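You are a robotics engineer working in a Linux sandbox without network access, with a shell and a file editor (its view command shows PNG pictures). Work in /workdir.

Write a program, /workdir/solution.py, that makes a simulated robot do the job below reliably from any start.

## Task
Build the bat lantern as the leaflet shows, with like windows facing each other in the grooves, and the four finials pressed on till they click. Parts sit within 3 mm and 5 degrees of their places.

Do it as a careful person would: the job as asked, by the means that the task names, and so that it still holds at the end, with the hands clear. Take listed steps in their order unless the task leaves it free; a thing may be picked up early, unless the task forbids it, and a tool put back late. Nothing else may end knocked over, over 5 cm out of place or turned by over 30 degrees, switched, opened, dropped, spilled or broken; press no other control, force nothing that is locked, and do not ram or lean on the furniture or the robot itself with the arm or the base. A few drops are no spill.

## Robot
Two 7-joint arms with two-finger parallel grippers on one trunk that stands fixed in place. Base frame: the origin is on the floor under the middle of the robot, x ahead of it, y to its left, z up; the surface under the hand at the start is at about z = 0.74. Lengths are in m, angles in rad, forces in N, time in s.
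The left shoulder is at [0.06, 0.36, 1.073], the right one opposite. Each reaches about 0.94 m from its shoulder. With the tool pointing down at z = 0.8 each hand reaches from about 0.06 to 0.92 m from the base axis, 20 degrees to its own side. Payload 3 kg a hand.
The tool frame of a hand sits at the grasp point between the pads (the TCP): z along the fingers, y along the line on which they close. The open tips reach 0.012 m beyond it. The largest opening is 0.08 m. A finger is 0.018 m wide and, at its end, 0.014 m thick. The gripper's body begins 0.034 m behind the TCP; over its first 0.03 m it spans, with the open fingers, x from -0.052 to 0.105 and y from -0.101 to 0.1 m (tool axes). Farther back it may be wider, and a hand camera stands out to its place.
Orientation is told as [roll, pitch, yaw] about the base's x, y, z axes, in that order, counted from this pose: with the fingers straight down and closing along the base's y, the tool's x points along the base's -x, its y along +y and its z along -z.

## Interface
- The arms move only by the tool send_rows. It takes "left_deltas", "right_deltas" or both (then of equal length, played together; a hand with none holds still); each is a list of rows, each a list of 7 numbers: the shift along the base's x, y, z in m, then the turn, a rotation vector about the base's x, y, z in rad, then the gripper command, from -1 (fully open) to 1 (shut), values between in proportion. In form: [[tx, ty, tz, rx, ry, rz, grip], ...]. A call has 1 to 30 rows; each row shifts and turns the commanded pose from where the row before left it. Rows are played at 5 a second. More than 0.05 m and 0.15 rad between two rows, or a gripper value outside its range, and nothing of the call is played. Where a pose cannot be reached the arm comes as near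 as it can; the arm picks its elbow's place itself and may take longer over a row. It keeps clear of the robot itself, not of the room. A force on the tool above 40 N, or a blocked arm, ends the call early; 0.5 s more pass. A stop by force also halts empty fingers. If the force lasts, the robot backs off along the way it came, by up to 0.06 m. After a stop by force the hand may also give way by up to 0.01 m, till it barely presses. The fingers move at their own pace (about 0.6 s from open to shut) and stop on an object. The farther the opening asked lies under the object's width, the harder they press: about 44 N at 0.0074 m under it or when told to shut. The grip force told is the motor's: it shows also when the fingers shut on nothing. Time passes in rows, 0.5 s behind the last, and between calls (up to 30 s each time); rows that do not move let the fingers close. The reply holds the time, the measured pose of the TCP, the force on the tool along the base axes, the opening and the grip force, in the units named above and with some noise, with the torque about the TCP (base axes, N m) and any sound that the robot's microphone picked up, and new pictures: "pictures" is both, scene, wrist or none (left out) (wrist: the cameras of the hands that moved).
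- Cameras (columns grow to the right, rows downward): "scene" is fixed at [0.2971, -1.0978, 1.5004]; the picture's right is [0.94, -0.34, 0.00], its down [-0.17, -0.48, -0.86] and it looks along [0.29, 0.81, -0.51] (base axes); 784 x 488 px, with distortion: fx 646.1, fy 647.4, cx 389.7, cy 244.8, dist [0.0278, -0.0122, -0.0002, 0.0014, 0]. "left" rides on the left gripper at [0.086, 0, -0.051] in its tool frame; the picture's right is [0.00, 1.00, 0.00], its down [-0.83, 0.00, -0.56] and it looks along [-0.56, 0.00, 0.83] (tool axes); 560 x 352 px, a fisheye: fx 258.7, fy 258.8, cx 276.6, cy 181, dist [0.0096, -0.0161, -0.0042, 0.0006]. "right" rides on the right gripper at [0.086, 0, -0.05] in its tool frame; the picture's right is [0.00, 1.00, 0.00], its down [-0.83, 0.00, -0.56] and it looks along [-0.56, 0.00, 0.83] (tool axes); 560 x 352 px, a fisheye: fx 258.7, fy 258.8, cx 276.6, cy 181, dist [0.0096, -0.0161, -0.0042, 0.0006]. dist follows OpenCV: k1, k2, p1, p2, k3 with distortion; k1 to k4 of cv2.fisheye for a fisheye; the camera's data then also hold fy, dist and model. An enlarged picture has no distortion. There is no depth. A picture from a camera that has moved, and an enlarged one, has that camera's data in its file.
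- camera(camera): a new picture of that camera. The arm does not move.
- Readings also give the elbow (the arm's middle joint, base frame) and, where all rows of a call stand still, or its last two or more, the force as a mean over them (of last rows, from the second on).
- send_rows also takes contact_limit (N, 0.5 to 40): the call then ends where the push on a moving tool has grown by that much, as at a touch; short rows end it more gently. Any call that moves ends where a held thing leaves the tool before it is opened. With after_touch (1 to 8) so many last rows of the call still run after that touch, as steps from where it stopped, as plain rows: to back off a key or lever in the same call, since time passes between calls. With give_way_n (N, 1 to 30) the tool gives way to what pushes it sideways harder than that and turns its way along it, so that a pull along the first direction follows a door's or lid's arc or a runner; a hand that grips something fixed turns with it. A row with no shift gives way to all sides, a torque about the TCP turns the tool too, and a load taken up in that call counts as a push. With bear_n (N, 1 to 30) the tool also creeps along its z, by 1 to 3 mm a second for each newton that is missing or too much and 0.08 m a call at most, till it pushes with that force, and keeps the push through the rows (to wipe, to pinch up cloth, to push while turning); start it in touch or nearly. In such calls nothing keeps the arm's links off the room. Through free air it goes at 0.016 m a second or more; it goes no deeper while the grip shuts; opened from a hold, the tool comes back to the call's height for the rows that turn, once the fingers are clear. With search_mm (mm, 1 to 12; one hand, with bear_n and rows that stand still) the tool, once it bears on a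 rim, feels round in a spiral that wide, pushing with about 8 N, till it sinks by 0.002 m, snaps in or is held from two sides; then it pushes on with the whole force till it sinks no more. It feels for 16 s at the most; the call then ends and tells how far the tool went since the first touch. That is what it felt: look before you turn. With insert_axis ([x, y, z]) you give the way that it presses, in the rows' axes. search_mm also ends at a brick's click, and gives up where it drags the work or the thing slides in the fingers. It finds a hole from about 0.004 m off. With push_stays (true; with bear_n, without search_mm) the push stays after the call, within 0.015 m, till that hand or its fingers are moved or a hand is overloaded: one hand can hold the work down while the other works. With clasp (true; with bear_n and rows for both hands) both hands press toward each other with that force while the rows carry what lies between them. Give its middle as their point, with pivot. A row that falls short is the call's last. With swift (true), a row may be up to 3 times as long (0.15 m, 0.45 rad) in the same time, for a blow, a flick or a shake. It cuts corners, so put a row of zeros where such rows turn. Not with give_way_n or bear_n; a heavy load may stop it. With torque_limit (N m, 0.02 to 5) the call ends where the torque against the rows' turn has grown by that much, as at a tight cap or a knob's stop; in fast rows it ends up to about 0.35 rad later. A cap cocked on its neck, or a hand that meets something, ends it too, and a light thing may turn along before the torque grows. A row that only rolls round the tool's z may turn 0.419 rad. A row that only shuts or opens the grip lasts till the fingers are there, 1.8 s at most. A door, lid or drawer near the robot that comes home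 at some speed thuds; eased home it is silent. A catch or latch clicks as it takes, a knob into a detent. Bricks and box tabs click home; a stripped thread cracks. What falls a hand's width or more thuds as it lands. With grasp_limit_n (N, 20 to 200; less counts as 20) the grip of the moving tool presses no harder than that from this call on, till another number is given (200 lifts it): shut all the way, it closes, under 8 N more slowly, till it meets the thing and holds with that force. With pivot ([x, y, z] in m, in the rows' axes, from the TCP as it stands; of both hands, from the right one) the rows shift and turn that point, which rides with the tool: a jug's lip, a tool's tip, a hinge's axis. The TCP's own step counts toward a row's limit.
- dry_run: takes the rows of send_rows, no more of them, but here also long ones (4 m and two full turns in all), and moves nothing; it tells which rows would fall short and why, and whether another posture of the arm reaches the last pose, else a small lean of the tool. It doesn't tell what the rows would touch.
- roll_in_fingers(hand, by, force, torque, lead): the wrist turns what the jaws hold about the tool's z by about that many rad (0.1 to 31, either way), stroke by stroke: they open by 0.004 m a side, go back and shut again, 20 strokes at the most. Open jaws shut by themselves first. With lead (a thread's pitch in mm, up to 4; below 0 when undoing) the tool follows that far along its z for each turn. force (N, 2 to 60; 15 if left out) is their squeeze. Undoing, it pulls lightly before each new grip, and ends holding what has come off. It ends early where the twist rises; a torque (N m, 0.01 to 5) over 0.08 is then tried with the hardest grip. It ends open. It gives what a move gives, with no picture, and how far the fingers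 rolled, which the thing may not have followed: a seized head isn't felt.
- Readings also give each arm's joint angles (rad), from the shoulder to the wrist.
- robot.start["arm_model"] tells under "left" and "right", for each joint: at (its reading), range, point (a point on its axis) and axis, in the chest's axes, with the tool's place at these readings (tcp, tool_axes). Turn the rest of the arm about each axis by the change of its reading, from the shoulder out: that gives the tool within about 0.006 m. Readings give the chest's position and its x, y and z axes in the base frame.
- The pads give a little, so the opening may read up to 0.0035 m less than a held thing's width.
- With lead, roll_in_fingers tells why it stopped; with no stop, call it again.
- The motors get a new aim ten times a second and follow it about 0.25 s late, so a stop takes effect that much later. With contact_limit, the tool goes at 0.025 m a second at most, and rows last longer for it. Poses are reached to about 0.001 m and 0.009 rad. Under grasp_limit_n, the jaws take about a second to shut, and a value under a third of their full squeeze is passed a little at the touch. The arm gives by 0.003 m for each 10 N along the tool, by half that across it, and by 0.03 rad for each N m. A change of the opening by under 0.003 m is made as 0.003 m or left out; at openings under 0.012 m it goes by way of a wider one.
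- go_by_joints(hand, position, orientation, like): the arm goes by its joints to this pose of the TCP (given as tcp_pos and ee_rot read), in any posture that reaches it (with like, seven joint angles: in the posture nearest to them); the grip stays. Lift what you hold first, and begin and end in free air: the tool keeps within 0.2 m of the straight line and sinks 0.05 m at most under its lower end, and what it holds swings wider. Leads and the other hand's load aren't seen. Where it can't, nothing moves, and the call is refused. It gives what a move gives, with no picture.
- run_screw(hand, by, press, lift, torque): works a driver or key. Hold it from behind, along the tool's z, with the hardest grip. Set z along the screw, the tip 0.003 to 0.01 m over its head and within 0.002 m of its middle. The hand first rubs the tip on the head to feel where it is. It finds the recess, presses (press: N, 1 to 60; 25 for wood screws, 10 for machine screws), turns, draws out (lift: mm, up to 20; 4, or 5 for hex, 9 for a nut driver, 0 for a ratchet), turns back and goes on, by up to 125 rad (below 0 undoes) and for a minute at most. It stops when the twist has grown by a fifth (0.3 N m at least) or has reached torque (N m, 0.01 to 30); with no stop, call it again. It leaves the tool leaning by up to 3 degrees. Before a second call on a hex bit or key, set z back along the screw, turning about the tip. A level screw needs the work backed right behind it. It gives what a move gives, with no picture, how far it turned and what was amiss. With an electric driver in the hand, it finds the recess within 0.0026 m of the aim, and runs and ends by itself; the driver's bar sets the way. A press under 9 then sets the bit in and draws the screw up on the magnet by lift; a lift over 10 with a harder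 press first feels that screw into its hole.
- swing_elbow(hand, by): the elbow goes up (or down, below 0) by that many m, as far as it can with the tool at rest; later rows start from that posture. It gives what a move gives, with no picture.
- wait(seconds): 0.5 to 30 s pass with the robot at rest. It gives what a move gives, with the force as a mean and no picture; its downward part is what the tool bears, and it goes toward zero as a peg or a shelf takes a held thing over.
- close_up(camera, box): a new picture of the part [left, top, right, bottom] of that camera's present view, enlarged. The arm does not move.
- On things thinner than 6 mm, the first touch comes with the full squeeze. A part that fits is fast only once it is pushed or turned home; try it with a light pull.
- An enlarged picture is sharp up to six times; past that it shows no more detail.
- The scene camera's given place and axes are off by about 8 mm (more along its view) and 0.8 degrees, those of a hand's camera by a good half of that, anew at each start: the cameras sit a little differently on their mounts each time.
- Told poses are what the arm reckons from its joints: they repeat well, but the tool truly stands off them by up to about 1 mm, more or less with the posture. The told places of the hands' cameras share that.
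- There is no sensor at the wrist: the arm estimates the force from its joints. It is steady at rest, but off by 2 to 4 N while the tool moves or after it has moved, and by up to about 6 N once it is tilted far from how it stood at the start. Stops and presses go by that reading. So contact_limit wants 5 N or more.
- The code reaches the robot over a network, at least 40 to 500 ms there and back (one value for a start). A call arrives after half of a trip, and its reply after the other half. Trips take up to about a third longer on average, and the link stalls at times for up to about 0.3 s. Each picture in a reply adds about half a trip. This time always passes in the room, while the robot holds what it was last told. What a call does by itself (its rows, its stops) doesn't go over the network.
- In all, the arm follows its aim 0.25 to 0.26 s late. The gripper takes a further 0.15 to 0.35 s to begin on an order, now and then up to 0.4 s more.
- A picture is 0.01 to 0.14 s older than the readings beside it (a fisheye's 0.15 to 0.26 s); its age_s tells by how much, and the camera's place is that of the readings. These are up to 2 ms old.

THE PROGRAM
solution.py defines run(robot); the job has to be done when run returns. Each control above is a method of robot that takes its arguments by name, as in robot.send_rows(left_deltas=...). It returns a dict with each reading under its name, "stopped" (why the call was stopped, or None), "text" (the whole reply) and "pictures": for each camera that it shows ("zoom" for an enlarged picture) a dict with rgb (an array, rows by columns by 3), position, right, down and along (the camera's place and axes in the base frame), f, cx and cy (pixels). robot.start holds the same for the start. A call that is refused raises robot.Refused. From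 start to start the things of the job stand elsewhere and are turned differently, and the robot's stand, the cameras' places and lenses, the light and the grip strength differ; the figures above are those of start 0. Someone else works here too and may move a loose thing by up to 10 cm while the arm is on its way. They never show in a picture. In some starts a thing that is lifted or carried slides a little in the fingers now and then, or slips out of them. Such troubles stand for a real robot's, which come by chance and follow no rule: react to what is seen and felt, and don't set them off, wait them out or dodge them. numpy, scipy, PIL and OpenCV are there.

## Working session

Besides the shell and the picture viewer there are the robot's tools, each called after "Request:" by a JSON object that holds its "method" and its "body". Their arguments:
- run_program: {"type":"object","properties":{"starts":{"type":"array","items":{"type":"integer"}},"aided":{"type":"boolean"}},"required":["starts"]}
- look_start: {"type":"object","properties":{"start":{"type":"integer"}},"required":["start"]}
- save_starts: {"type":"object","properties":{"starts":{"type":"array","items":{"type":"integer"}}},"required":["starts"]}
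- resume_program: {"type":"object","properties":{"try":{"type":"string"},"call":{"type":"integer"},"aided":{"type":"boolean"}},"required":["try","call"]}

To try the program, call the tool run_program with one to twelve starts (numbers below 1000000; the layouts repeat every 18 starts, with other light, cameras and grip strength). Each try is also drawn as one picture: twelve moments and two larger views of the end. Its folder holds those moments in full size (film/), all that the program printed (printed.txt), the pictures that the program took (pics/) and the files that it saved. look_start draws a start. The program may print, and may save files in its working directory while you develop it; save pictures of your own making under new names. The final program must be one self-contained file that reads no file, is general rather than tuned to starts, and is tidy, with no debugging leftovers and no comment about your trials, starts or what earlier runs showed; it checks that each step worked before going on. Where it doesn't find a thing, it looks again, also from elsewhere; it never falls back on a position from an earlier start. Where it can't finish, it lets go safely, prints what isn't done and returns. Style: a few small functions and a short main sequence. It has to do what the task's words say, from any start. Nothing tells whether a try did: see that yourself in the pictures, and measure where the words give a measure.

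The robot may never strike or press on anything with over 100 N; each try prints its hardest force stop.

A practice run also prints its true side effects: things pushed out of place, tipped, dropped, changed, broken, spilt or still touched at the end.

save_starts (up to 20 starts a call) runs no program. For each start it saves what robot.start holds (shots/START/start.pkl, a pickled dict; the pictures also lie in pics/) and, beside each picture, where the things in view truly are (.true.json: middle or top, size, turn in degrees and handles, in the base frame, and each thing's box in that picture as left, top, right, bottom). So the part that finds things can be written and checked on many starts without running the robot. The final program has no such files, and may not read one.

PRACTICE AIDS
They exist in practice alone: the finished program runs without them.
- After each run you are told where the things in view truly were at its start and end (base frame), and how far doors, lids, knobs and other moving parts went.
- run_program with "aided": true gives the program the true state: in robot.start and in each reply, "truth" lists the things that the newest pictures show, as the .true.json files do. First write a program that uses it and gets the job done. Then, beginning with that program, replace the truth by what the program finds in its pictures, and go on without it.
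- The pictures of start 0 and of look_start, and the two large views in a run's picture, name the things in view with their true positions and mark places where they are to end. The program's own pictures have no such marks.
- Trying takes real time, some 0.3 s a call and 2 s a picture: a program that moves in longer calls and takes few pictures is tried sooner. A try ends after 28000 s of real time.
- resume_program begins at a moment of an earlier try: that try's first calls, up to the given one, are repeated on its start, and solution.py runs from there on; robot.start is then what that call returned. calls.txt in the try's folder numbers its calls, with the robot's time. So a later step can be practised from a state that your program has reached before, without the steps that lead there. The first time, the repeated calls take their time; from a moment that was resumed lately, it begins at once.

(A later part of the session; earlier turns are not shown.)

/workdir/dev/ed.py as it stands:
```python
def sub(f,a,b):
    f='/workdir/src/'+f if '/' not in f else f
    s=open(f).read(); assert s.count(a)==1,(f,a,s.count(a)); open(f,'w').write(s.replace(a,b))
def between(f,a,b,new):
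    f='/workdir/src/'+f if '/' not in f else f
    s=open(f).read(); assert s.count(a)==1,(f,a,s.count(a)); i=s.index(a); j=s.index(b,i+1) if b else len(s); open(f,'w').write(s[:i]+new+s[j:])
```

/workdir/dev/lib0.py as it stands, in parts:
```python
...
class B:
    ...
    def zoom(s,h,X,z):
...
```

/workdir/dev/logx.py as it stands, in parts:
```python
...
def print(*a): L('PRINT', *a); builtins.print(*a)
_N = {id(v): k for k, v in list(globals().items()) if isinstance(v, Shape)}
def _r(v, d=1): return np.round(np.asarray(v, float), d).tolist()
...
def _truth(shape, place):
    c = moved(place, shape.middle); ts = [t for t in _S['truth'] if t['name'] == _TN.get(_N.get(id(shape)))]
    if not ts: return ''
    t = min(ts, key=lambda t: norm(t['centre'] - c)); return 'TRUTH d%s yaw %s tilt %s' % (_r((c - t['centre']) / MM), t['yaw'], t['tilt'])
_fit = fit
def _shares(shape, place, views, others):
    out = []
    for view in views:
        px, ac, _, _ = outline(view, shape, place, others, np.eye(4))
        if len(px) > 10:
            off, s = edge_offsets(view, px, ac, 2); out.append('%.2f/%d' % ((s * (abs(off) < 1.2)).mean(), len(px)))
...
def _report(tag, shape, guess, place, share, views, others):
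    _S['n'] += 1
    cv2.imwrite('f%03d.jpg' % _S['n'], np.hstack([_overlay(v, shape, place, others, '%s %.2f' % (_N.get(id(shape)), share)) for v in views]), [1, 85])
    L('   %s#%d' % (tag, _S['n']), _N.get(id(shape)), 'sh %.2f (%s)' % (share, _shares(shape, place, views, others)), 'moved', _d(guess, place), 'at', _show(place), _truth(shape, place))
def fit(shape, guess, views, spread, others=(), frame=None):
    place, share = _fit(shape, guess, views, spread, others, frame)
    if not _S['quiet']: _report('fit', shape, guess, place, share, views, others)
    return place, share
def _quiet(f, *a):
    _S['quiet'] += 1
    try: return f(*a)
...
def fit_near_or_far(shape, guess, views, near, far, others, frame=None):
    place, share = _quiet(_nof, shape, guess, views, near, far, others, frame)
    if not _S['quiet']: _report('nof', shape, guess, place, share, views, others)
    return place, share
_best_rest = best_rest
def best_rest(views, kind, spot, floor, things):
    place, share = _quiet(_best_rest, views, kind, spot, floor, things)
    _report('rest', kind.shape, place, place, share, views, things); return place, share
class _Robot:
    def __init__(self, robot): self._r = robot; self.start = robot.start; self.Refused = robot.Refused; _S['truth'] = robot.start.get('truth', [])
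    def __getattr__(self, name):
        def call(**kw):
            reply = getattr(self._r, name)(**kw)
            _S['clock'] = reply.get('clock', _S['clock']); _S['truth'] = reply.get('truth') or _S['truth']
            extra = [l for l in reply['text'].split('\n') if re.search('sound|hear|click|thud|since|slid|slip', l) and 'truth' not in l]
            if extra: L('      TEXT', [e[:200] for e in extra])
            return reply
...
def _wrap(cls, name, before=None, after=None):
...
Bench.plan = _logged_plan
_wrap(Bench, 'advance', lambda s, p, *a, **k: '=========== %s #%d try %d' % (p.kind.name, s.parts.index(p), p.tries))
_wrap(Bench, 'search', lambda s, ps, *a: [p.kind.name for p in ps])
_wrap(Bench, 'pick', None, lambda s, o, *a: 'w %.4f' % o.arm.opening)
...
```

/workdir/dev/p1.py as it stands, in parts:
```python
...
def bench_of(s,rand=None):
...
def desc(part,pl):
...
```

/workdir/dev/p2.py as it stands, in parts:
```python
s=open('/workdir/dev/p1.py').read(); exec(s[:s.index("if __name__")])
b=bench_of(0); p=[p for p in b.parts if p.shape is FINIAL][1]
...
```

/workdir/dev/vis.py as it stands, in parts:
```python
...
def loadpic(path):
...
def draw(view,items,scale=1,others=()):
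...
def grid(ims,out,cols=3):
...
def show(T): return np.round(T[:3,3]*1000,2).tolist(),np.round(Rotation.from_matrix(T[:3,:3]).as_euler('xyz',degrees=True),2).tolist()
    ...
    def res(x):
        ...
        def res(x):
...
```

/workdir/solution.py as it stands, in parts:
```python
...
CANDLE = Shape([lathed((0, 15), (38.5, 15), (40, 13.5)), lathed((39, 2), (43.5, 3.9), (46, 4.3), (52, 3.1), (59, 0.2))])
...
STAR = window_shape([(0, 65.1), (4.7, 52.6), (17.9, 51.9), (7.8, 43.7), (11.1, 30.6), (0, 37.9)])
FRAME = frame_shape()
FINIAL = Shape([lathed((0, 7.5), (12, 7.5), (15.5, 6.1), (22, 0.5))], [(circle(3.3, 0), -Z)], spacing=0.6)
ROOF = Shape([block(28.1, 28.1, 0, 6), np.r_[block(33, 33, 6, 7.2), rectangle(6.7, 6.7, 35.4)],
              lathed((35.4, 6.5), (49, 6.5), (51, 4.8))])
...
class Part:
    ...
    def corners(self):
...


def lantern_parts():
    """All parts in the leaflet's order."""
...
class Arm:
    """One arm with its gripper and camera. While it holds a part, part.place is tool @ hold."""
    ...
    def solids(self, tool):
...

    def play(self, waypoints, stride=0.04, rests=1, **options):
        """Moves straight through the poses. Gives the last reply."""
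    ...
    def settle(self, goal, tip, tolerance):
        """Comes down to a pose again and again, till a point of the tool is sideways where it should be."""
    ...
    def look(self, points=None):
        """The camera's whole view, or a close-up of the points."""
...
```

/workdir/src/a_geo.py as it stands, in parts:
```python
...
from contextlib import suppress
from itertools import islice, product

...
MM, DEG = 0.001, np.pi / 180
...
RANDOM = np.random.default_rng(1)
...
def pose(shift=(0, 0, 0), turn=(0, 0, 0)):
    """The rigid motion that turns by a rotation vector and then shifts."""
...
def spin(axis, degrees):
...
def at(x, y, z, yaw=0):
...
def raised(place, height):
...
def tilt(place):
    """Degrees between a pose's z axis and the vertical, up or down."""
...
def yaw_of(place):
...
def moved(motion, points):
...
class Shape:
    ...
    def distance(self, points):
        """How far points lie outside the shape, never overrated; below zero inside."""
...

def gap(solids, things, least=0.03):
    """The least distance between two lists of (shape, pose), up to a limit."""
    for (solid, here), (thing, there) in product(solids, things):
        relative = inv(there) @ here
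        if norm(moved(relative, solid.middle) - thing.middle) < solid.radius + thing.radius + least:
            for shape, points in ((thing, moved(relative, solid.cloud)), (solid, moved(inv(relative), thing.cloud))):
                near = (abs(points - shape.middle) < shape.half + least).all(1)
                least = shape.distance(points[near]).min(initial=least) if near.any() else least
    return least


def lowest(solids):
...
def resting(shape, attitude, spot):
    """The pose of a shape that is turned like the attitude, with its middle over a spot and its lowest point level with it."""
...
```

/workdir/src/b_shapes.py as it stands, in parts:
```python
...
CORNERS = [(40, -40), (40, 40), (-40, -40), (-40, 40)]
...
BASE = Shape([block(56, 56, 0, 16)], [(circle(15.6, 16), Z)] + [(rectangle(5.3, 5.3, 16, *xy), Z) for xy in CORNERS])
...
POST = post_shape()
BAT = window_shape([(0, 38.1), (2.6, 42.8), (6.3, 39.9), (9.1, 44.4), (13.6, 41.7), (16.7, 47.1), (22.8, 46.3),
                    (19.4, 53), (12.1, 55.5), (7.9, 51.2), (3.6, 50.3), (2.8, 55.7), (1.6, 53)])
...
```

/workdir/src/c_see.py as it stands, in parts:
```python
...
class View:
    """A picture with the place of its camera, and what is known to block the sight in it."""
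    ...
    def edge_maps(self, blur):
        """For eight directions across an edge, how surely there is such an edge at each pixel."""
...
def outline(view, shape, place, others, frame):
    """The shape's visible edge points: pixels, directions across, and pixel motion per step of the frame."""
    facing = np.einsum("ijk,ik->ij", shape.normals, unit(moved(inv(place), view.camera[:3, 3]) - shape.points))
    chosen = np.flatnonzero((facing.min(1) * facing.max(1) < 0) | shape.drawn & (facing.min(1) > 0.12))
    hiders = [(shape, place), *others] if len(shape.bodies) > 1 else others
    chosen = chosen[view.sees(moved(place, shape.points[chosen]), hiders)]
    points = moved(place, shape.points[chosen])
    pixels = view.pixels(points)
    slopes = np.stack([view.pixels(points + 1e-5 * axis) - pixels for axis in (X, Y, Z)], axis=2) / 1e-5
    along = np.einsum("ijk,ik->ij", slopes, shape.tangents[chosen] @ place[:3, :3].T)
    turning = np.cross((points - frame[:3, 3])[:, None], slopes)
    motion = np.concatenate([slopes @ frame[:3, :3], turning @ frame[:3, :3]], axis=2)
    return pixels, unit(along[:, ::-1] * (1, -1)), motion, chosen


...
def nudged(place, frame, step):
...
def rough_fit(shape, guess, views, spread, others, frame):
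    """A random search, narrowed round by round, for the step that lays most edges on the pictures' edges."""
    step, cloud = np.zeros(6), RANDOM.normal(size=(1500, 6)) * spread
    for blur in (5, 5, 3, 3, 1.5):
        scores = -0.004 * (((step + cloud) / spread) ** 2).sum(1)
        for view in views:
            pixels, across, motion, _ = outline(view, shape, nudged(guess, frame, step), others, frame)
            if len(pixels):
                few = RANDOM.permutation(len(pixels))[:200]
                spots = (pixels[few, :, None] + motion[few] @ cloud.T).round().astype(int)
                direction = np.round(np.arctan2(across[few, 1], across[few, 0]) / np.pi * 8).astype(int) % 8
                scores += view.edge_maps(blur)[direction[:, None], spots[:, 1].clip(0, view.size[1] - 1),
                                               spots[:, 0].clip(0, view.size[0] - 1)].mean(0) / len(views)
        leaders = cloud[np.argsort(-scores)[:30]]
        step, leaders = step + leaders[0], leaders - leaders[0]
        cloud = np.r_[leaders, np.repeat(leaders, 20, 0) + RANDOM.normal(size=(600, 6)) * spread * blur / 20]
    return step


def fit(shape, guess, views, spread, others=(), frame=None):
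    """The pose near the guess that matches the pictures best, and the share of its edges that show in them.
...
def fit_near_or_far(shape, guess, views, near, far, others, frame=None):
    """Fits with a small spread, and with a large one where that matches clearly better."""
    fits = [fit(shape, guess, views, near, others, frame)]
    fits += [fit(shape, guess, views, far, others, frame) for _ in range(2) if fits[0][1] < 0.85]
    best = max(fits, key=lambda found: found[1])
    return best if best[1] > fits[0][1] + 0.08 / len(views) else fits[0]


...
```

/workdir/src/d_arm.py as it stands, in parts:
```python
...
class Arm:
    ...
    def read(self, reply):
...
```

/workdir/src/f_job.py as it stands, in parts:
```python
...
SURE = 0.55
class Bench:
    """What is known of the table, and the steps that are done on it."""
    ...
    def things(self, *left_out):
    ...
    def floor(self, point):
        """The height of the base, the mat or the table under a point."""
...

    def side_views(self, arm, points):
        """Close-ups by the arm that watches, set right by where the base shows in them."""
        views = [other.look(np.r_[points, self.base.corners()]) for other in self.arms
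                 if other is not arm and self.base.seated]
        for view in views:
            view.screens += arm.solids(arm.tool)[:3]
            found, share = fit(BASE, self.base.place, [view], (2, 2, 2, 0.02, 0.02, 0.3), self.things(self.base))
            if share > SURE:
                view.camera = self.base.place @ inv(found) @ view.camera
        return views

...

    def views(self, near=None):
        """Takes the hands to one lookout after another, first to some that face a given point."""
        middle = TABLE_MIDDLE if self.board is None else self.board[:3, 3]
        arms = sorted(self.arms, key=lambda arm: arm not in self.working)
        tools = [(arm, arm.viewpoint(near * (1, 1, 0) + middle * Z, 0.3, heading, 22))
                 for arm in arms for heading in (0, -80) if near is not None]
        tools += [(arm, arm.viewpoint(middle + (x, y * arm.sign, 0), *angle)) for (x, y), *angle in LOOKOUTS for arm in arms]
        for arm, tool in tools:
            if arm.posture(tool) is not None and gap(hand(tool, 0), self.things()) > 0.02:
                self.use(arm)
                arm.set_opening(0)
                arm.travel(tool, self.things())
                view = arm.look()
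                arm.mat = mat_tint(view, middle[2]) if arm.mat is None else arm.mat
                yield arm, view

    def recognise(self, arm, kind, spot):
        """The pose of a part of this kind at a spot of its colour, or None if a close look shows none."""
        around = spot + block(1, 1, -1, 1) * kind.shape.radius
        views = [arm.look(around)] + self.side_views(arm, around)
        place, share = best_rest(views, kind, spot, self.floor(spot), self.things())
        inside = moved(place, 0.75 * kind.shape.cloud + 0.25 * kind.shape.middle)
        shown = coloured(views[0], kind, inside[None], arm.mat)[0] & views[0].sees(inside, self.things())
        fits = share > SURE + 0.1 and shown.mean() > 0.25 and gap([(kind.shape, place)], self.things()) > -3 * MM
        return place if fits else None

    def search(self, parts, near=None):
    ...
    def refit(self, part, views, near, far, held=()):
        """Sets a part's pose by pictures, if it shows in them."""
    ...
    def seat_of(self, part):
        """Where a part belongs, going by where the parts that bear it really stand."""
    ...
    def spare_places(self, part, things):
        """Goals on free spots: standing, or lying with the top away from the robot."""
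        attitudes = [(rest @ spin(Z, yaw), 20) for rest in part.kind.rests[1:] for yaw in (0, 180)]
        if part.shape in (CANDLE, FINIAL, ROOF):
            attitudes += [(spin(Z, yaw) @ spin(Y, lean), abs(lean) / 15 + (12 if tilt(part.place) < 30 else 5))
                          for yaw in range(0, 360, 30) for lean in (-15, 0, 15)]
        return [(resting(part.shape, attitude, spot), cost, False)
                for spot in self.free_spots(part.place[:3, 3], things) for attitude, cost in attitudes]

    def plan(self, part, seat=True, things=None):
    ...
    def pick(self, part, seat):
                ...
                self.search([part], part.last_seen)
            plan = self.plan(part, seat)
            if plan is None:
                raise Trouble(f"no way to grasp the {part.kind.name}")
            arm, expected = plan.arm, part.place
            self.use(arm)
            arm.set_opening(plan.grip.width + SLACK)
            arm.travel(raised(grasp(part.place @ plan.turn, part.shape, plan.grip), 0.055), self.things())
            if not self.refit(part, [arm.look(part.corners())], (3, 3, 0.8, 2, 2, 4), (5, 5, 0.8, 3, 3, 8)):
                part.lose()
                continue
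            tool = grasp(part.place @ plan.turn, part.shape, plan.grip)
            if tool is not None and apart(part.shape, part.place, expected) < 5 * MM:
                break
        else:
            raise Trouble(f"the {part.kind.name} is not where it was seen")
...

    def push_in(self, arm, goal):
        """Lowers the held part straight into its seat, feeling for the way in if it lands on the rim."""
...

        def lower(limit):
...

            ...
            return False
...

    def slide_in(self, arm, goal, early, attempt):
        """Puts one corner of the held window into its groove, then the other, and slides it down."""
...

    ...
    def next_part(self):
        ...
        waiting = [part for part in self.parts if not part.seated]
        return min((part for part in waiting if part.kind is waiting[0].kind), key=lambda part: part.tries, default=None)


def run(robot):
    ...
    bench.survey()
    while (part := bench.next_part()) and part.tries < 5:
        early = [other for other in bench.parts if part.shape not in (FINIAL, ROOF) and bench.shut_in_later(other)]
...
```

View /workdir/pics/m.png

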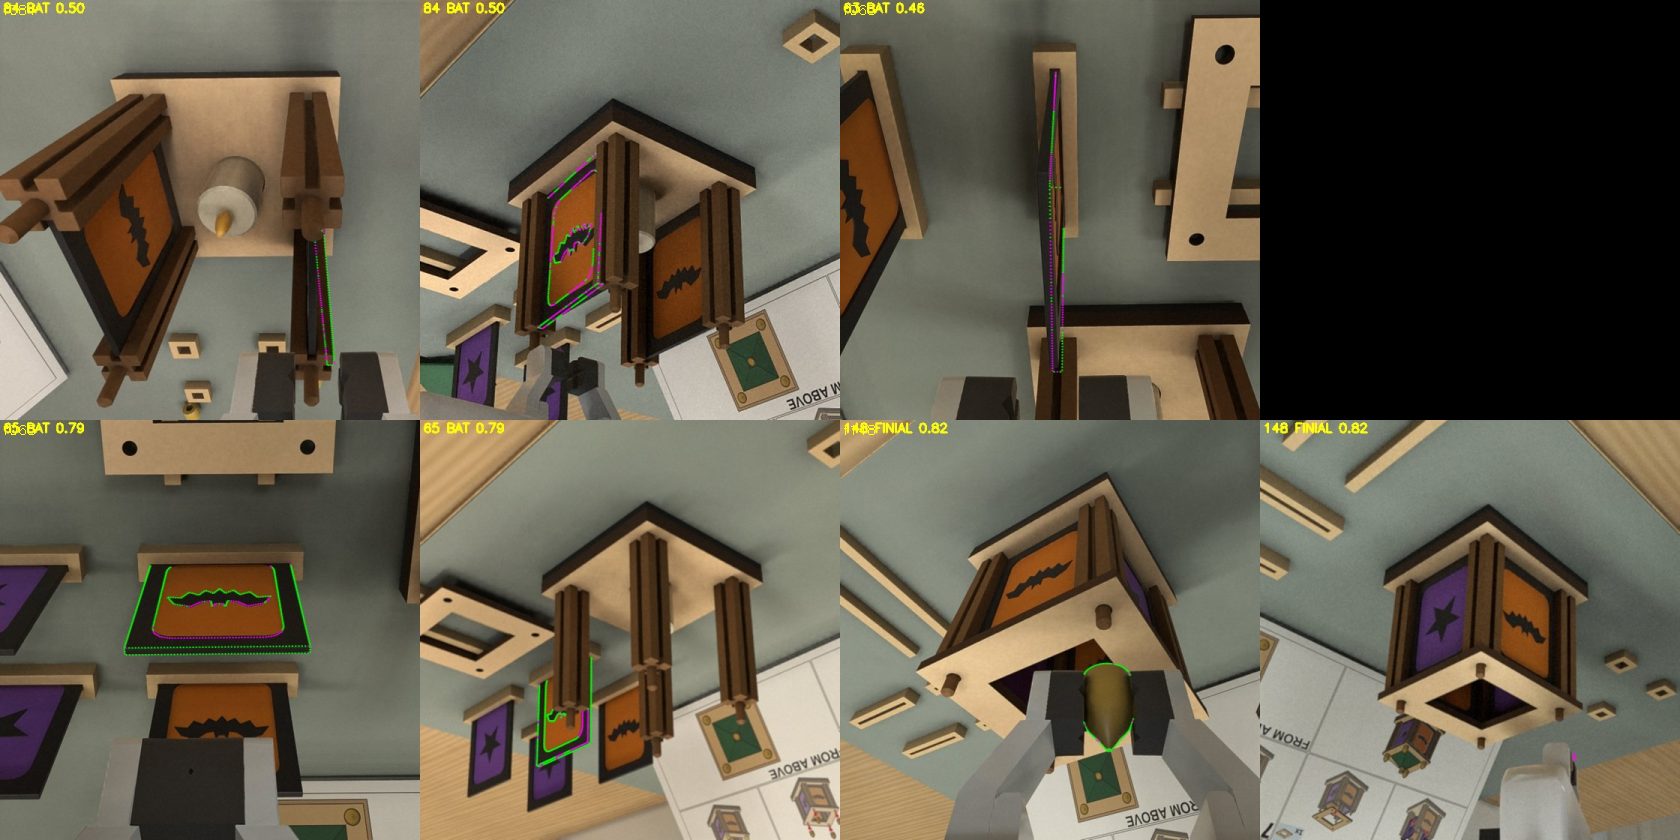

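```bash
cd /workdir; grep "calibrate" runs/013_start0/log.txt | cut -c1-100;  grep "calibrate" runs/013_start5/log.txt | cut -c1-100; awk '$2>499 && $2<506' runs/013_start0/calls.txt; python3 - <<'E'
import glob,json
for s,f in ((0,'runs/013_start0'),(5,'runs/013_start5')):
  for j in sorted(glob.glob(f+'/pics/*zoom.json')):
    d=json.load(open(j)); p=d['position']
    if (s==0 and abs(p[0]-0.62)<0.006 and abs(p[1]+0.118)<0.008) or (s==5 and abs(p[0]-0.736)<0.006 and abs(p[1]+0.218)<0.01): print(j,p)
E
sed -n '/advance.*bat window #7 try 1/,/did not stay/p' runs/013_start0/log.txt | grep "POST\|BAT" | cut -c1-200
```

```text
  30.7   -> calibrate mount [2.6, 0.8, -1.8] rpy[-0.4, -0.4, 0.3] base [658.6, -29.6, 746.0] rpy[0.0
  53.0   -> calibrate mount [-2.3, -7.9, 1.5] rpy[-0.5, -0.5, 0.2] base [659.6, -30.1, 746.3] rpy[0.
  27.6   -> calibrate mount [-1.9, 2.5, 0.5] rpy[-0.4, -0.0, -0.2] base [695.7, 18.6, 746.3] rpy[0.0
  47.9   -> calibrate mount [6.6, -0.3, -3.8] rpy[-0.3, 0.1, 0.3] base [696.0, 19.1, 746.0] rpy[0.0,
231 500.6 s send_rows
232 501.0 s close_up
233 501.8 s close_up
234 503.9 s send_rows
runs/013_start0/pics/263_zoom.json [0.6207, -0.1176, 1.0127]
runs/013_start0/pics/274_zoom.json [0.6206, -0.1199, 0.9474]
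runs/013_start5/pics/205_zoom.json [0.7342, -0.2169, 0.9348]
 459.5    nof#76 BAT sh 0.88 (0.87/258) moved [1.2, -2.95, 2.12] [-1.18, -0.32, 0.05] at [770.0, -184.1, 747.6] rpy[-0.3, 1.2, 90.0] TRUTH d[-0.2, -3.2, 1.6] yaw -90.0 tilt 0
 475.2    nof#79 BAT sh 0.82 (0.74/242 0.86/637) moved [0.32, 4.81, -1.45] [1.11, -0.09, -0.01] at [620.0, -27.2, 877.0] rpy[-0.3, -1.1, 90.2] TRUTH d[-0.2, -0.1, 0.0] yaw -90.0 tilt 1
 475.2    nof#80 POST sh 0.94 (0.93/475 0.95/724) moved [0.1, 0.06, 0.1] [-0.05, -0.1, 0.01] at [620.7, -71.0, 753.1] rpy[-0.0, 0.0, 0.5] TRUTH d[-0.2, -1.0, 0.1] yaw -89.0 tilt 0
 475.2    nof#81 POST sh 0.93 (0.84/331 0.97/725) moved [0.33, -0.09, 0.01] [-0.21, -0.21, 0.07] at [620.3, 8.7, 753.1] rpy[-0.1, -0.0, 0.7] TRUTH d[-0.7, -1.2, 0.1] yaw -89.0 tilt 0
 500.6    nof#84 BAT sh 0.50 (0.67/118 0.45/501) moved [-3.16, 2.55, 1.97] [-0.22, -1.43, 4.92] at [617.4, -28.5, 764.6] rpy[-1.4, 0.3, 95.3] TRUTH d[-3.7, 2.6, 2.6] yaw -90.0 tilt 0
```

```bash
cd /workdir; cat > dev/t11.py <<'E'
exec(open('/workdir/dev/vis.py').read())
M=lambda t,r: pose(np.array(t)*MM,Rotation.from_euler('xyz',r,degrees=True).as_rotvec())
mr=M([-2.3,-7.9,1.5],[-0.5,-0.5,0.2]); ml=M([2.6,0.8,-1.8],[-0.4,-0.4,0.3])
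own=View(loadpic('runs/013_start0/pics/274_zoom.png'),mr); side=View(loadpic('runs/013_start0/pics/275_zoom.png'),ml)
B=fit(BASE,at(660.5,-31.2,746.2,0.3),[own],(2,2,.3,.1,.1,1))[0]
posts=[(POST,B@at(x,y,6.5)) for x,y in CORNERS]+[(BASE,B)]
F=fit(BASE,B,[side],(2,2,2,.02,.02,.3),posts[:4])[0]; side.camera=B@inv(F)@side.camera
G=B@at(-40,0,16,90); print(show(G))
for vs in ([own,side],[side],[own]):
  for sp in ((1,1,1,1,1,2),(2,2,4,3,3,3)):
    for k in range(3):
        p,s=fit(BAT,G,vs,sp,posts); print(len(vs),sp,show(p),round(s,2))
grid([draw(own,[(BAT,G)],1,posts),draw(side,[(BAT,G)],1,posts)],'pics/m.png',2)
E
python3 dev/t11.py
```

```text
([620.59, -31.6, 762.28], [-0.0, -0.03, 90.32])
2 (1, 1, 1, 1, 1, 2) ([620.19, -31.91, 762.31], [-0.16, 0.01, 90.29]) 0.88
2 (1, 1, 1, 1, 1, 2) ([620.19, -31.9, 762.31], [-0.15, 0.01, 90.29]) 0.88
2 (1, 1, 1, 1, 1, 2) ([618.28, -29.94, 763.87], [-1.86, 0.96, 95.3]) 0.5
2 (2, 2, 4, 3, 3, 3) ([617.26, -30.6, 765.49], [-1.18, 1.85, 95.25]) 0.52
2 (2, 2, 4, 3, 3, 3) ([617.77, -30.77, 765.75], [-1.5, 1.26, 95.27]) 0.54
2 (2, 2, 4, 3, 3, 3) ([620.19, -31.92, 762.31], [-0.15, 0.02, 90.29]) 0.88
1 (1, 1, 1, 1, 1, 2) ([620.26, -32.04, 762.26], [-0.16, 0.18, 90.04]) 0.87
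1 (1, 1, 1, 1, 1, 2) ([620.26, -32.04, 762.26], [-0.16, 0.18, 90.04]) 0.87
1 (1, 1, 1, 1, 1, 2) ([620.26, -32.05, 762.26], [-0.16, 0.18, 90.03]) 0.87
1 (2, 2, 4, 3, 3, 3) ([620.69, -32.65, 761.95], [-0.22, 0.27, 89.91]) 0.86
1 (2, 2, 4, 3, 3, 3) ([620.7, -32.67, 761.95], [-0.23, 0.29, 89.91]) 0.86
1 (2, 2, 4, 3, 3, 3) ([620.67, -32.62, 761.96], [-0.22, 0.27, 89.91]) 0.86
1 (1, 1, 1, 1, 1, 2) ([619.1, -31.57, 762.52], [-2.3, -0.01, 95.46]) 0.94
1 (1, 1, 1, 1, 1, 2) ([619.1, -31.57, 762.53], [-2.3, -0.01, 95.46]) 0.94
1 (1, 1, 1, 1, 1, 2) ([618.95, -30.52, 764.22], [-2.27, 0.51, 95.38]) 0.9
1 (2, 2, 4, 3, 3, 3) ([619.81, -31.6, 762.69], [-2.74, -0.03, 95.47]) 0.94
1 (2, 2, 4, 3, 3, 3) ([619.84, -31.31, 760.48], [-2.78, 5.13, 95.45]) 0.95
1 (2, 2, 4, 3, 3, 3) ([618.19, -31.16, 762.06], [-1.74, 6.28, 95.37]) 0.95
```

View /workdir/pics/m.png

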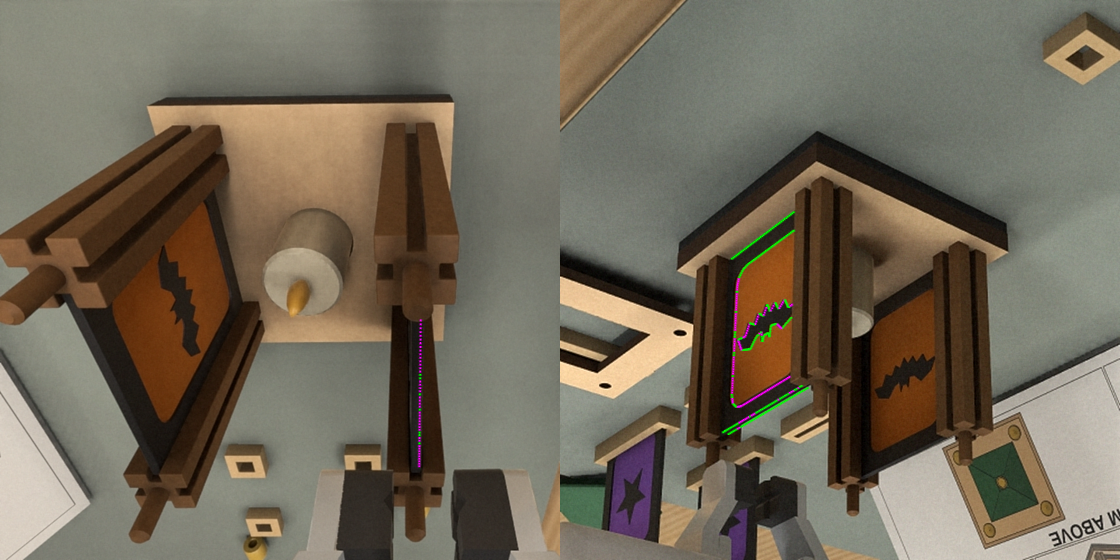

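```bash
cd /workdir; python3 - <<'E'
exec(open('dev/ed.py').read())
F='f_job.py'; S='c_see.py'
sub(S,"""    chosen = np.flatnonzero((facing.min(1) * facing.max(1) < 0) | shape.drawn & (facing.min(1) > 0.12))
""","""    chosen = np.flatnonzero((facing.min(1) * facing.max(1) < 0) | shape.drawn & (facing.max(1) > 0.12))
""")
between(S,"        scores = -0.004","        leaders = cloud",'''        matches = [np.zeros((1, len(cloud)))]
        for view in views:
            pixels, across, motion, _ = outline(view, shape, nudged(guess, frame, step), others, frame)
            few = RANDOM.permutation(len(pixels))[:300]
            spots = (pixels[few, :, None] + motion[few] @ cloud.T).round().astype(int)
            direction = np.round(np.arctan2(across[few, 1], across[few, 0]) / np.pi * 8).astype(int) % 8
            matches.append(view.edge_maps(blur)[direction[:, None], spots[:, 1].clip(0, view.size[1] - 1),
                                                spots[:, 0].clip(0, view.size[0] - 1)])
        scores = np.concatenate(matches).mean(0) - 0.008 * (((step + cloud) / spread) ** 2).sum(1)
''')
sub(S,"fits[0][1] + 0.08 / len(views)","fits[0][1] + 0.06")
sub('a_geo.py',"def gap(",'''def joined(things):
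    """One shape, to be seen in pictures, that is made of several (shape, pose)."""
    whole = copy(things[0][0])
    whole.bodies = [body @ inv(place) for shape, place in things for body in shape.bodies]
    whole.points = np.concatenate([moved(place, shape.points) for shape, place in things])
    whole.tangents = np.concatenate([shape.tangents @ place[:3, :3].T for shape, place in things])
    whole.normals = np.concatenate([shape.normals @ place[:3, :3].T for shape, place in things])
    whole.drawn = np.concatenate([shape.drawn for shape, _ in things])
    whole.radius = norm(whole.points - whole.middle, axis=1).max()
    return whole


def gap(''')
sub('a_geo.py',"from itertools","from copy import copy\nfrom itertools")
between(F,"    def side_views(self","    def views(self",'''    def fit_lantern(self, view, guess, near, far, held=()):
        """The base's pose by a picture of all that is seated, or None if that does not show."""
        seated = [part for part in self.parts if part.seated]
        lantern = joined([(part.shape, inv(self.base.place) @ part.place) for part in seated])
        place, share = fit_near_or_far(lantern, guess, [view], near, far, self.things(*seated) + list(held))
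        return place if share > SURE else None

    def side_views(self, arm, points):
        """Close-ups by the arm that watches, set right by where the lantern shows in them."""
        views = [other.look(np.concatenate([points] + [part.corners() for part in self.parts if part.seated]))
                 for other in self.arms if other is not arm and self.base.seated]
        for view in views:
            view.screens += arm.solids(arm.tool)[:3]
            place = self.fit_lantern(view, self.base.place, (1.5, 1.5, 1.5, 0.05, 0.05, 0.2), (3, 3, 3, 0.05, 0.05, 0.3),
                                     arm.solids(arm.tool)[3:])
            if place is not None:
                view.camera = self.base.place @ inv(place) @ view.camera
        return views

    def lantern_views(self, arm, points):
        """Close-ups of the lantern and the points by both arms. Follows the lantern, if it has moved."""
        seated = [part for part in self.parts if part.seated]
        view = arm.look(np.concatenate([points] + [part.corners() for part in seated]))
        level = at(*self.base.place[:2, 3] / MM, self.board[2, 3] / MM, yaw_of(self.base.place))
        place = self.fit_lantern(view, level, (2, 2, 0.3, 0.1, 0.1, 1), (8, 8, 0.3, 0.1, 0.1, 6), arm.solids(arm.tool)[3:])
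        motion = np.eye(4) if place is None else place @ inv(self.base.place)
        for part in seated:
            part.place = motion @ part.place
        return [view] + self.side_views(arm, points)

''')
sub(F,"""        fits = share > SURE + 0.1 and shown.mean() > 0.25 and gap([(kind.shape, place)], self.things()) > -3 * MM
        return place if fits else None
""","""        taken = any(shape.distance(moved(inv(there) @ place, [kind.shape.middle]))[0] < 0 for shape, there in self.things())
        return place if share > SURE + 0.1 and shown.mean() > 0.25 and not taken else None
""")
sub(F,"""            if not self.refit(part, [arm.look(part.corners())], (3""","""            views = [arm.look(part.corners())] + (self.side_views(arm, part.corners()) if part.shape in (BAT, STAR) else [])
            if not self.refit(part, views, (3""")
between(F,"    def push_in(self","    def slide_in(self",'''    def lower(self, arm, goal, force):
        """Lowers the held part till it bears with a force. Tells how high over its goal it stops, and the reply."""
        way = (arm.tool @ arm.hold)[2, 3] - goal[2, 3] + (4 + 0.35 * force) * MM
        reply = arm.play([raised(arm.tool, -way)], MM, contact_limit=force)
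        return (arm.tool @ arm.hold)[2, 3] - goal[2, 3], reply

    def push_in(self, arm, goal):
        """Lowers the held part straight into its seat, feeling for the way in if it lands on the rim."""
        depth = arm.part.kind.depth
        if not arm.settle(raised(goal @ inv(arm.hold), depth + 2.5 * MM), arm.hold[:3, 3], 0.4 * MM):
            return False
        left, reply = self.lower(arm, goal, 7)
        if left > depth - 2.5 * MM and arm.part.shape is not FRAME:
            arm.play([], rests=3, bear_n=10, search_mm=3, insert_axis=[0, 0, -1])
            left, reply = self.lower(arm, goal, 7)
        if left > depth - 2.5 * MM:
            return False
        if arm.part.shape is FINIAL:
            for force in (20, 32):
                if "click" not in reply["text"]:
                    left, reply = self.lower(arm, goal, force)
        elif left > 2 * MM:
            left, reply = self.lower(arm, goal, 12)
        return left < 2.5 * MM

''')
sub(F,"""        if part.shape in (CANDLE, FINIAL, ROOF):
            attitudes += [(spin(Z, yaw) @ spin(Y, lean), abs(lean) / 15 + (12 if tilt(part.place) < 30 else 5))
                          for yaw in range(0, 360, 30) for lean in (-15, 0, 15)]
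""","""        leans = {CANDLE: (-15, 0, 15), FINIAL: (-15, 0, 15), ROOF: (-15, 0, 15), POST: (0,), FRAME: (0,)}.get(part.shape, ())
        attitudes += [(spin(Z, yaw) @ spin(Y, lean), abs(lean) / 15 + (12 if tilt(part.place) < 30 else 5))
                      for yaw in range(0, 360, 30) for lean in leans]
""")
sub(F,"key=lambda part: part.tries, default=None)","key=lambda part: part.tries // 4, default=None)")
sub(F,"part.tries < 5:","part.tries < 8:")
L='/workdir/dev/logx.py'
sub(L,"_N.get(id(shape)), 'sh %.2f (%s)'","_N.get(id(shape), 'LANTERN'), 'sh %.2f (%s)'")
sub(L,"_TN.get(_N.get(id(shape)))]","_TN.get(_N.get(id(shape), 'BASE'))]")
sub(L,"""    if not _S['quiet']: _report('nof', shape, guess, place, share, views, others)
""","""    if not _S['quiet']:
        _report('nof', shape, guess, place, share, views, others)
        if id(shape) in _N: _dump('fits.pkl', dict(n=_S['n'], who=traceback.extract_stack()[-3].name, shape=_N[id(shape)], guess=guess, views=[_view(v) for v in views], near=near, far=far, others=_names(others), frame=frame, place=place, share=share, truth=_S['truth']))
""")
sub(L,"""    _report('rest', kind.shape, place, place, share, views, things); return""","""    _report('rest', kind.shape, place, place, share, views, things)
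    _dump('fits.pkl', dict(n=_S['n'], who='rest', shape=_N[id(kind.shape)], kind=kind.name, views=[_view(v) for v in views], spot=spot, floor=floor, others=_names(things), place=place, share=share, truth=_S['truth']))
    return""")
sub(L,"_fit = fit\n","""_fit = fit
def _dump(name, thing):
    with open(name, 'ab') as f: pickle.dump(thing, f)
def _names(things): return [(_N[id(s)], p) for s, p in things]
def _view(v): return dict(key=(_r(v.lens['position'], 4), round(v.lens['cx'], 1), round(v.lens['cy'], 1)), camera=v.camera, screens=_names(v.screens))
""")
sub(L,"""            _S['clock'] = reply""","""            _S['calls'] = _S.get('calls', 0) + 1
            _S['clock'] = reply""")
sub(L,"""_wrap(Bench, 'advance', lambda s, p, *a, **k: '=========== %s #%d try %d' % (p.kind.name, s.parts.index(p), p.tries))
""","""def _state(s, p):
    arms = [{k: (v if k != 'lens' else {**v, 'rgb': np.asarray(v['rgb']).shape}) for k, v in vars(a).items() if k not in ('robot', 'part')} for a in s.arms]
    parts = [dict(place=q.place, last_seen=q.last_seen, seated=q.seated, tries=q.tries - (q is p)) for q in s.parts]
    _dump('states.pkl', dict(call=_S['calls'], arms=arms, parts=parts, board=s.board, working=[s.arms.index(a) for a in s.working], name=p.kind.name))
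    return '=========== %s #%d try %d call %d' % (p.kind.name, s.parts.index(p), p.tries, _S['calls'])
_wrap(Bench, 'advance', lambda s, p, *a, **k: _state(s, p))
""")
E
cat > dev/resume.py <<'E'
# resume.py run call -> writes solution.py that goes on from that state
import sys,pickle,base64,subprocess
run,call=sys.argv[1],int(sys.argv[2]); f=open(f'/workdir/runs/{run}/states.pkl','rb')
while True:
    st=pickle.load(f)
    if st['call']==call: break
open('/tmp/res.py','w').write(f'''
import base64
_ST = pickle.loads(base64.b64decode({base64.b64encode(pickle.dumps(st))!r}))
_S['calls'] = _ST['call']
def _init(self, robot):
    self.robot, self.arms, self.parts = robot, [], lantern_parts()
    for d in _ST['arms']:
        a = Arm.__new__(Arm); vars(a).update(d, robot=robot, part=None); a.lens['rgb'] = np.zeros(a.lens['rgb'], np.uint8); self.arms.append(a)
    for q, d in zip(self.parts, _ST['parts']): vars(q).update(d)
    self.base, self.board, self.working = self.parts[0], _ST['board'], [self.arms[i] for i in _ST['working']]
Bench.__init__ = _init; Bench.survey = lambda self: None
''')
subprocess.run(['/workdir/dev/mk.sh','dev/logx.py','/tmp/res.py']+sys.argv[3:])
E
python3 dev/t11.py; dev/mk.sh dev/logx.py; cat dev/p1.py
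```

```text
([620.59, -31.6, 762.28], [-0.0, -0.03, 90.32])
2 (1, 1, 1, 1, 1, 2) ([620.24, -32.02, 762.22], [-0.1, -0.14, 90.52]) 0.88
2 (1, 1, 1, 1, 1, 2) ([620.24, -32.02, 762.22], [-0.1, -0.14, 90.51]) 0.88
2 (1, 1, 1, 1, 1, 2) ([620.24, -32.02, 762.22], [-0.09, -0.14, 90.51]) 0.88
2 (2, 2, 4, 3, 3, 3) ([620.25, -32.04, 762.22], [-0.1, -0.12, 90.52]) 0.88
2 (2, 2, 4, 3, 3, 3) ([620.25, -32.05, 762.21], [-0.1, -0.13, 90.53]) 0.88
2 (2, 2, 4, 3, 3, 3) ([620.25, -32.04, 762.22], [-0.1, -0.12, 90.52]) 0.88
1 (1, 1, 1, 1, 1, 2) ([620.26, -32.05, 762.26], [-0.16, 0.18, 90.04]) 0.87
1 (1, 1, 1, 1, 1, 2) ([620.26, -32.04, 762.26], [-0.16, 0.18, 90.04]) 0.87
1 (1, 1, 1, 1, 1, 2) ([620.26, -32.05, 762.26], [-0.17, 0.19, 90.04]) 0.87
1 (2, 2, 4, 3, 3, 3) ([620.69, -32.65, 761.96], [-0.23, 0.28, 89.91]) 0.86
1 (2, 2, 4, 3, 3, 3) ([620.7, -32.65, 761.97], [-0.24, 0.3, 89.91]) 0.86
1 (2, 2, 4, 3, 3, 3) ([620.69, -32.65, 761.96], [-0.23, 0.28, 89.91]) 0.86
1 (1, 1, 1, 1, 1, 2) ([620.42, -31.62, 764.33], [-0.18, 0.34, 90.59]) 0.87
1 (1, 1, 1, 1, 1, 2) ([620.42, -31.63, 764.33], [-0.18, 0.33, 90.59]) 0.87
1 (1, 1, 1, 1, 1, 2) ([620.42, -31.62, 764.33], [-0.18, 0.33, 90.58]) 0.87
1 (2, 2, 4, 3, 3, 3) ([620.45, -31.44, 769.51], [-0.13, 1.72, 90.59]) 0.8
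1 (2, 2, 4, 3, 3, 3) ([620.38, -33.61, 768.1], [-0.07, -1.22, 90.62]) 0.9
1 (2, 2, 4, 3, 3, 3) ([619.99, -31.45, 768.76], [0.16, 3.23, 90.57]) 0.8
1192 solution.py
exec(open('/workdir/dev/vis.py').read())
class Fake: pass
def truth_of(s):
    seen=[]
    for c in ('scene','left','right'):
        j=json.load(open(f'/workdir/shots/{s}/pics/000_{c}.true.json')); j=j if isinstance(j,list) else j.get('things',j)
        for t in j:
            if not any(norm(np.subtract(t['centre'],u['centre']))<0.003 for u in seen): seen.append(t)
    return seen
def bench_of(s,rand=None):
    r=Fake(); r.start=pickle.load(open(f'/workdir/shots/{s}/start.pkl','rb')); b=Bench(r); T=truth_of(s)
    t=[t for t in T if t['name']=='lantern base'][0]
    b.board=pose([*t['centre'][:2],0.746],Z*(t['yaw']+90)*DEG); b.base.place=b.board; b.base.seated=True
    for p in b.parts:
        if p.holder is not None: p.place=b.board@p.holder
    for n,k in (('pillar candle','candle'),('finial','finial'),('lantern roof','roof')):
        for t,p in zip([t for t in T if t['name']==n],[p for p in b.parts if p.kind.name==k]):
            R=spin(Z,t['yaw']-90 if rand is None else rand.uniform(0,360))@LYING if t['tilt']>45 else spin(Z,t['yaw'])
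            P=pose([*t['centre'][:2],0])@R@pose(-p.shape.middle); p.place=raised(P,b.floor(P[:3,3])-lowest([(p.shape,P)]))
    return b
def desc(part,pl):
    tool=grasp(part.place@pl.turn,part.shape,pl.grip); put=pl.goal@inv(part.place@pl.turn)@tool
    f=lambda t: '%d/%d'%(np.arctan2(-t[1,0],-t[0,0])/DEG,np.copysign(tilt(t),t[2,0]))
    return f"{part.kind.name[:3]}{'E' if pl.grip.width>.06 else ''}:{pl.arm.side[0]}{f(tool)}>{f(put)}{'' if pl.seats else '*'}({pl.cost:.1f})"
if __name__=='__main__':
  for s in map(int,sys.argv[1:]):
    b=bench_of(s); out=[]; t0=time.time()
    for p in b.parts:
        if p.place is None: p.seated=True; out.append('-'+p.kind.name[:3])
    while (p:=b.next_part()) and p.tries<4:
        e=[q for q in b.parts if p.shape not in (FINIAL,ROOF) and b.shut_in_later(q)]
        p=e[0] if e else p
        p.tries+=1; pl=b.plan(p,not e)
        if pl is None: out.append('NONE:'+p.kind.name+str(np.round((inv(b.board)@p.place)[:2,3]*1000))); 
        elif pl.seats: out.append(desc(p,pl) if pl.cost>5 else p.kind.name[0]); p.place=b.seat_of(p); p.seated=True
        else:
            out.append(desc(p,pl)); g=pl.goal; rest = pose(g[:3, 3], np.cross(g[:3, 2], Z) * (tilt(g) < 30)) @ pose(-g[:3, 3]) @ g
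            p.place=raised(rest,b.floor(rest[:3,3])-lowest([(p.shape,rest)]))
        if pl is None and p.tries>=2: p.seated=True; p.place=None
    print(s,round(time.time()-t0,1),' '.join(out))
```

```bash
cd /workdir; nproc; cat > dev/p3.py <<'E'
import os; os.environ['OMP_NUM_THREADS']=os.environ['OPENBLAS_NUM_THREADS']='1'
exec(open('/workdir/dev/p1.py').read().split("if __name__")[0])
def one(a):
    kind,seed=a; rnd=np.random.default_rng(seed); s=int(rnd.integers(18)); b=bench_of(s)
    ps=[p for p in b.parts if p.kind.name==kind]; p=ps[rnd.integers(len(ps))]
    if p.place is None: return None
    for q in b.parts[:b.parts.index(p)]: q.place=b.board@q.seat; q.seated=True
    a,z=p.place[:3,3],b.seat_of(p)[:3,3]
    for _ in range(200):
        c=a+(z-a)*rnd.uniform()+np.r_[rnd.normal(size=2)*0.04,0]; c[2]=b.floor(c)
        rest=p.kind.rests[-1]
        P=resting(p.shape,spin(Z,rnd.uniform(0,360))@rest@spin(Z,180*rnd.integers(2)),c)
        if gap([(p.shape,raised(P,0.001))],b.things(p))>0.0005: break
    else: return None
    p.place=P; out=[]; t0=time.time(); rel=inv(b.board)@P@pose(p.shape.middle)
    top=rel[:3,2]; head=f"{kind} seed{seed} L{s} #{b.parts.index(p)} at {np.round(rel[:3,3]*1000)} top{np.arctan2(top[1],top[0])/DEG:.0f}"
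    for k in range(5):
        pl=b.plan(p)
        if pl is None: out.append('NONE'); break
        out.append(desc(p,pl))
        if pl.seats: return True,head,out,time.time()-t0
        g=pl.goal; rest = pose(g[:3, 3], np.cross(g[:3, 2], Z) * (tilt(g) < 30)) @ pose(-g[:3, 3]) @ g
        p.place=raised(rest,b.floor(rest[:3,3])-lowest([(p.shape,rest)]))
    return False,head,out,time.time()-t0
if __name__=='__main__':
    from multiprocessing import Pool
    n=int(sys.argv[1])
    for kind in sys.argv[2:]:
        with Pool(3) as pool: rs=[r for r in pool.map(one,[(kind,i) for i in range(n)]) if r]
        print('==',kind,sum(r[0] for r in rs),'/',len(rs),'moves',np.bincount([len(r[2]) for r in rs if r[0]]),'time %.1f'%np.mean([r[3] for r in rs]))
        for r in [r for r in rs if not r[0]][:8]+[r for r in rs if r[0]][:3]: print('  ',r[1],' '.join(r[2]))
E
(timeout 3000 python3 dev/p3.py 40 post "bat window" "star window" candle "top frame" finial roof > /tmp/p3.txt 2>&1 &)
```

```text
2
```

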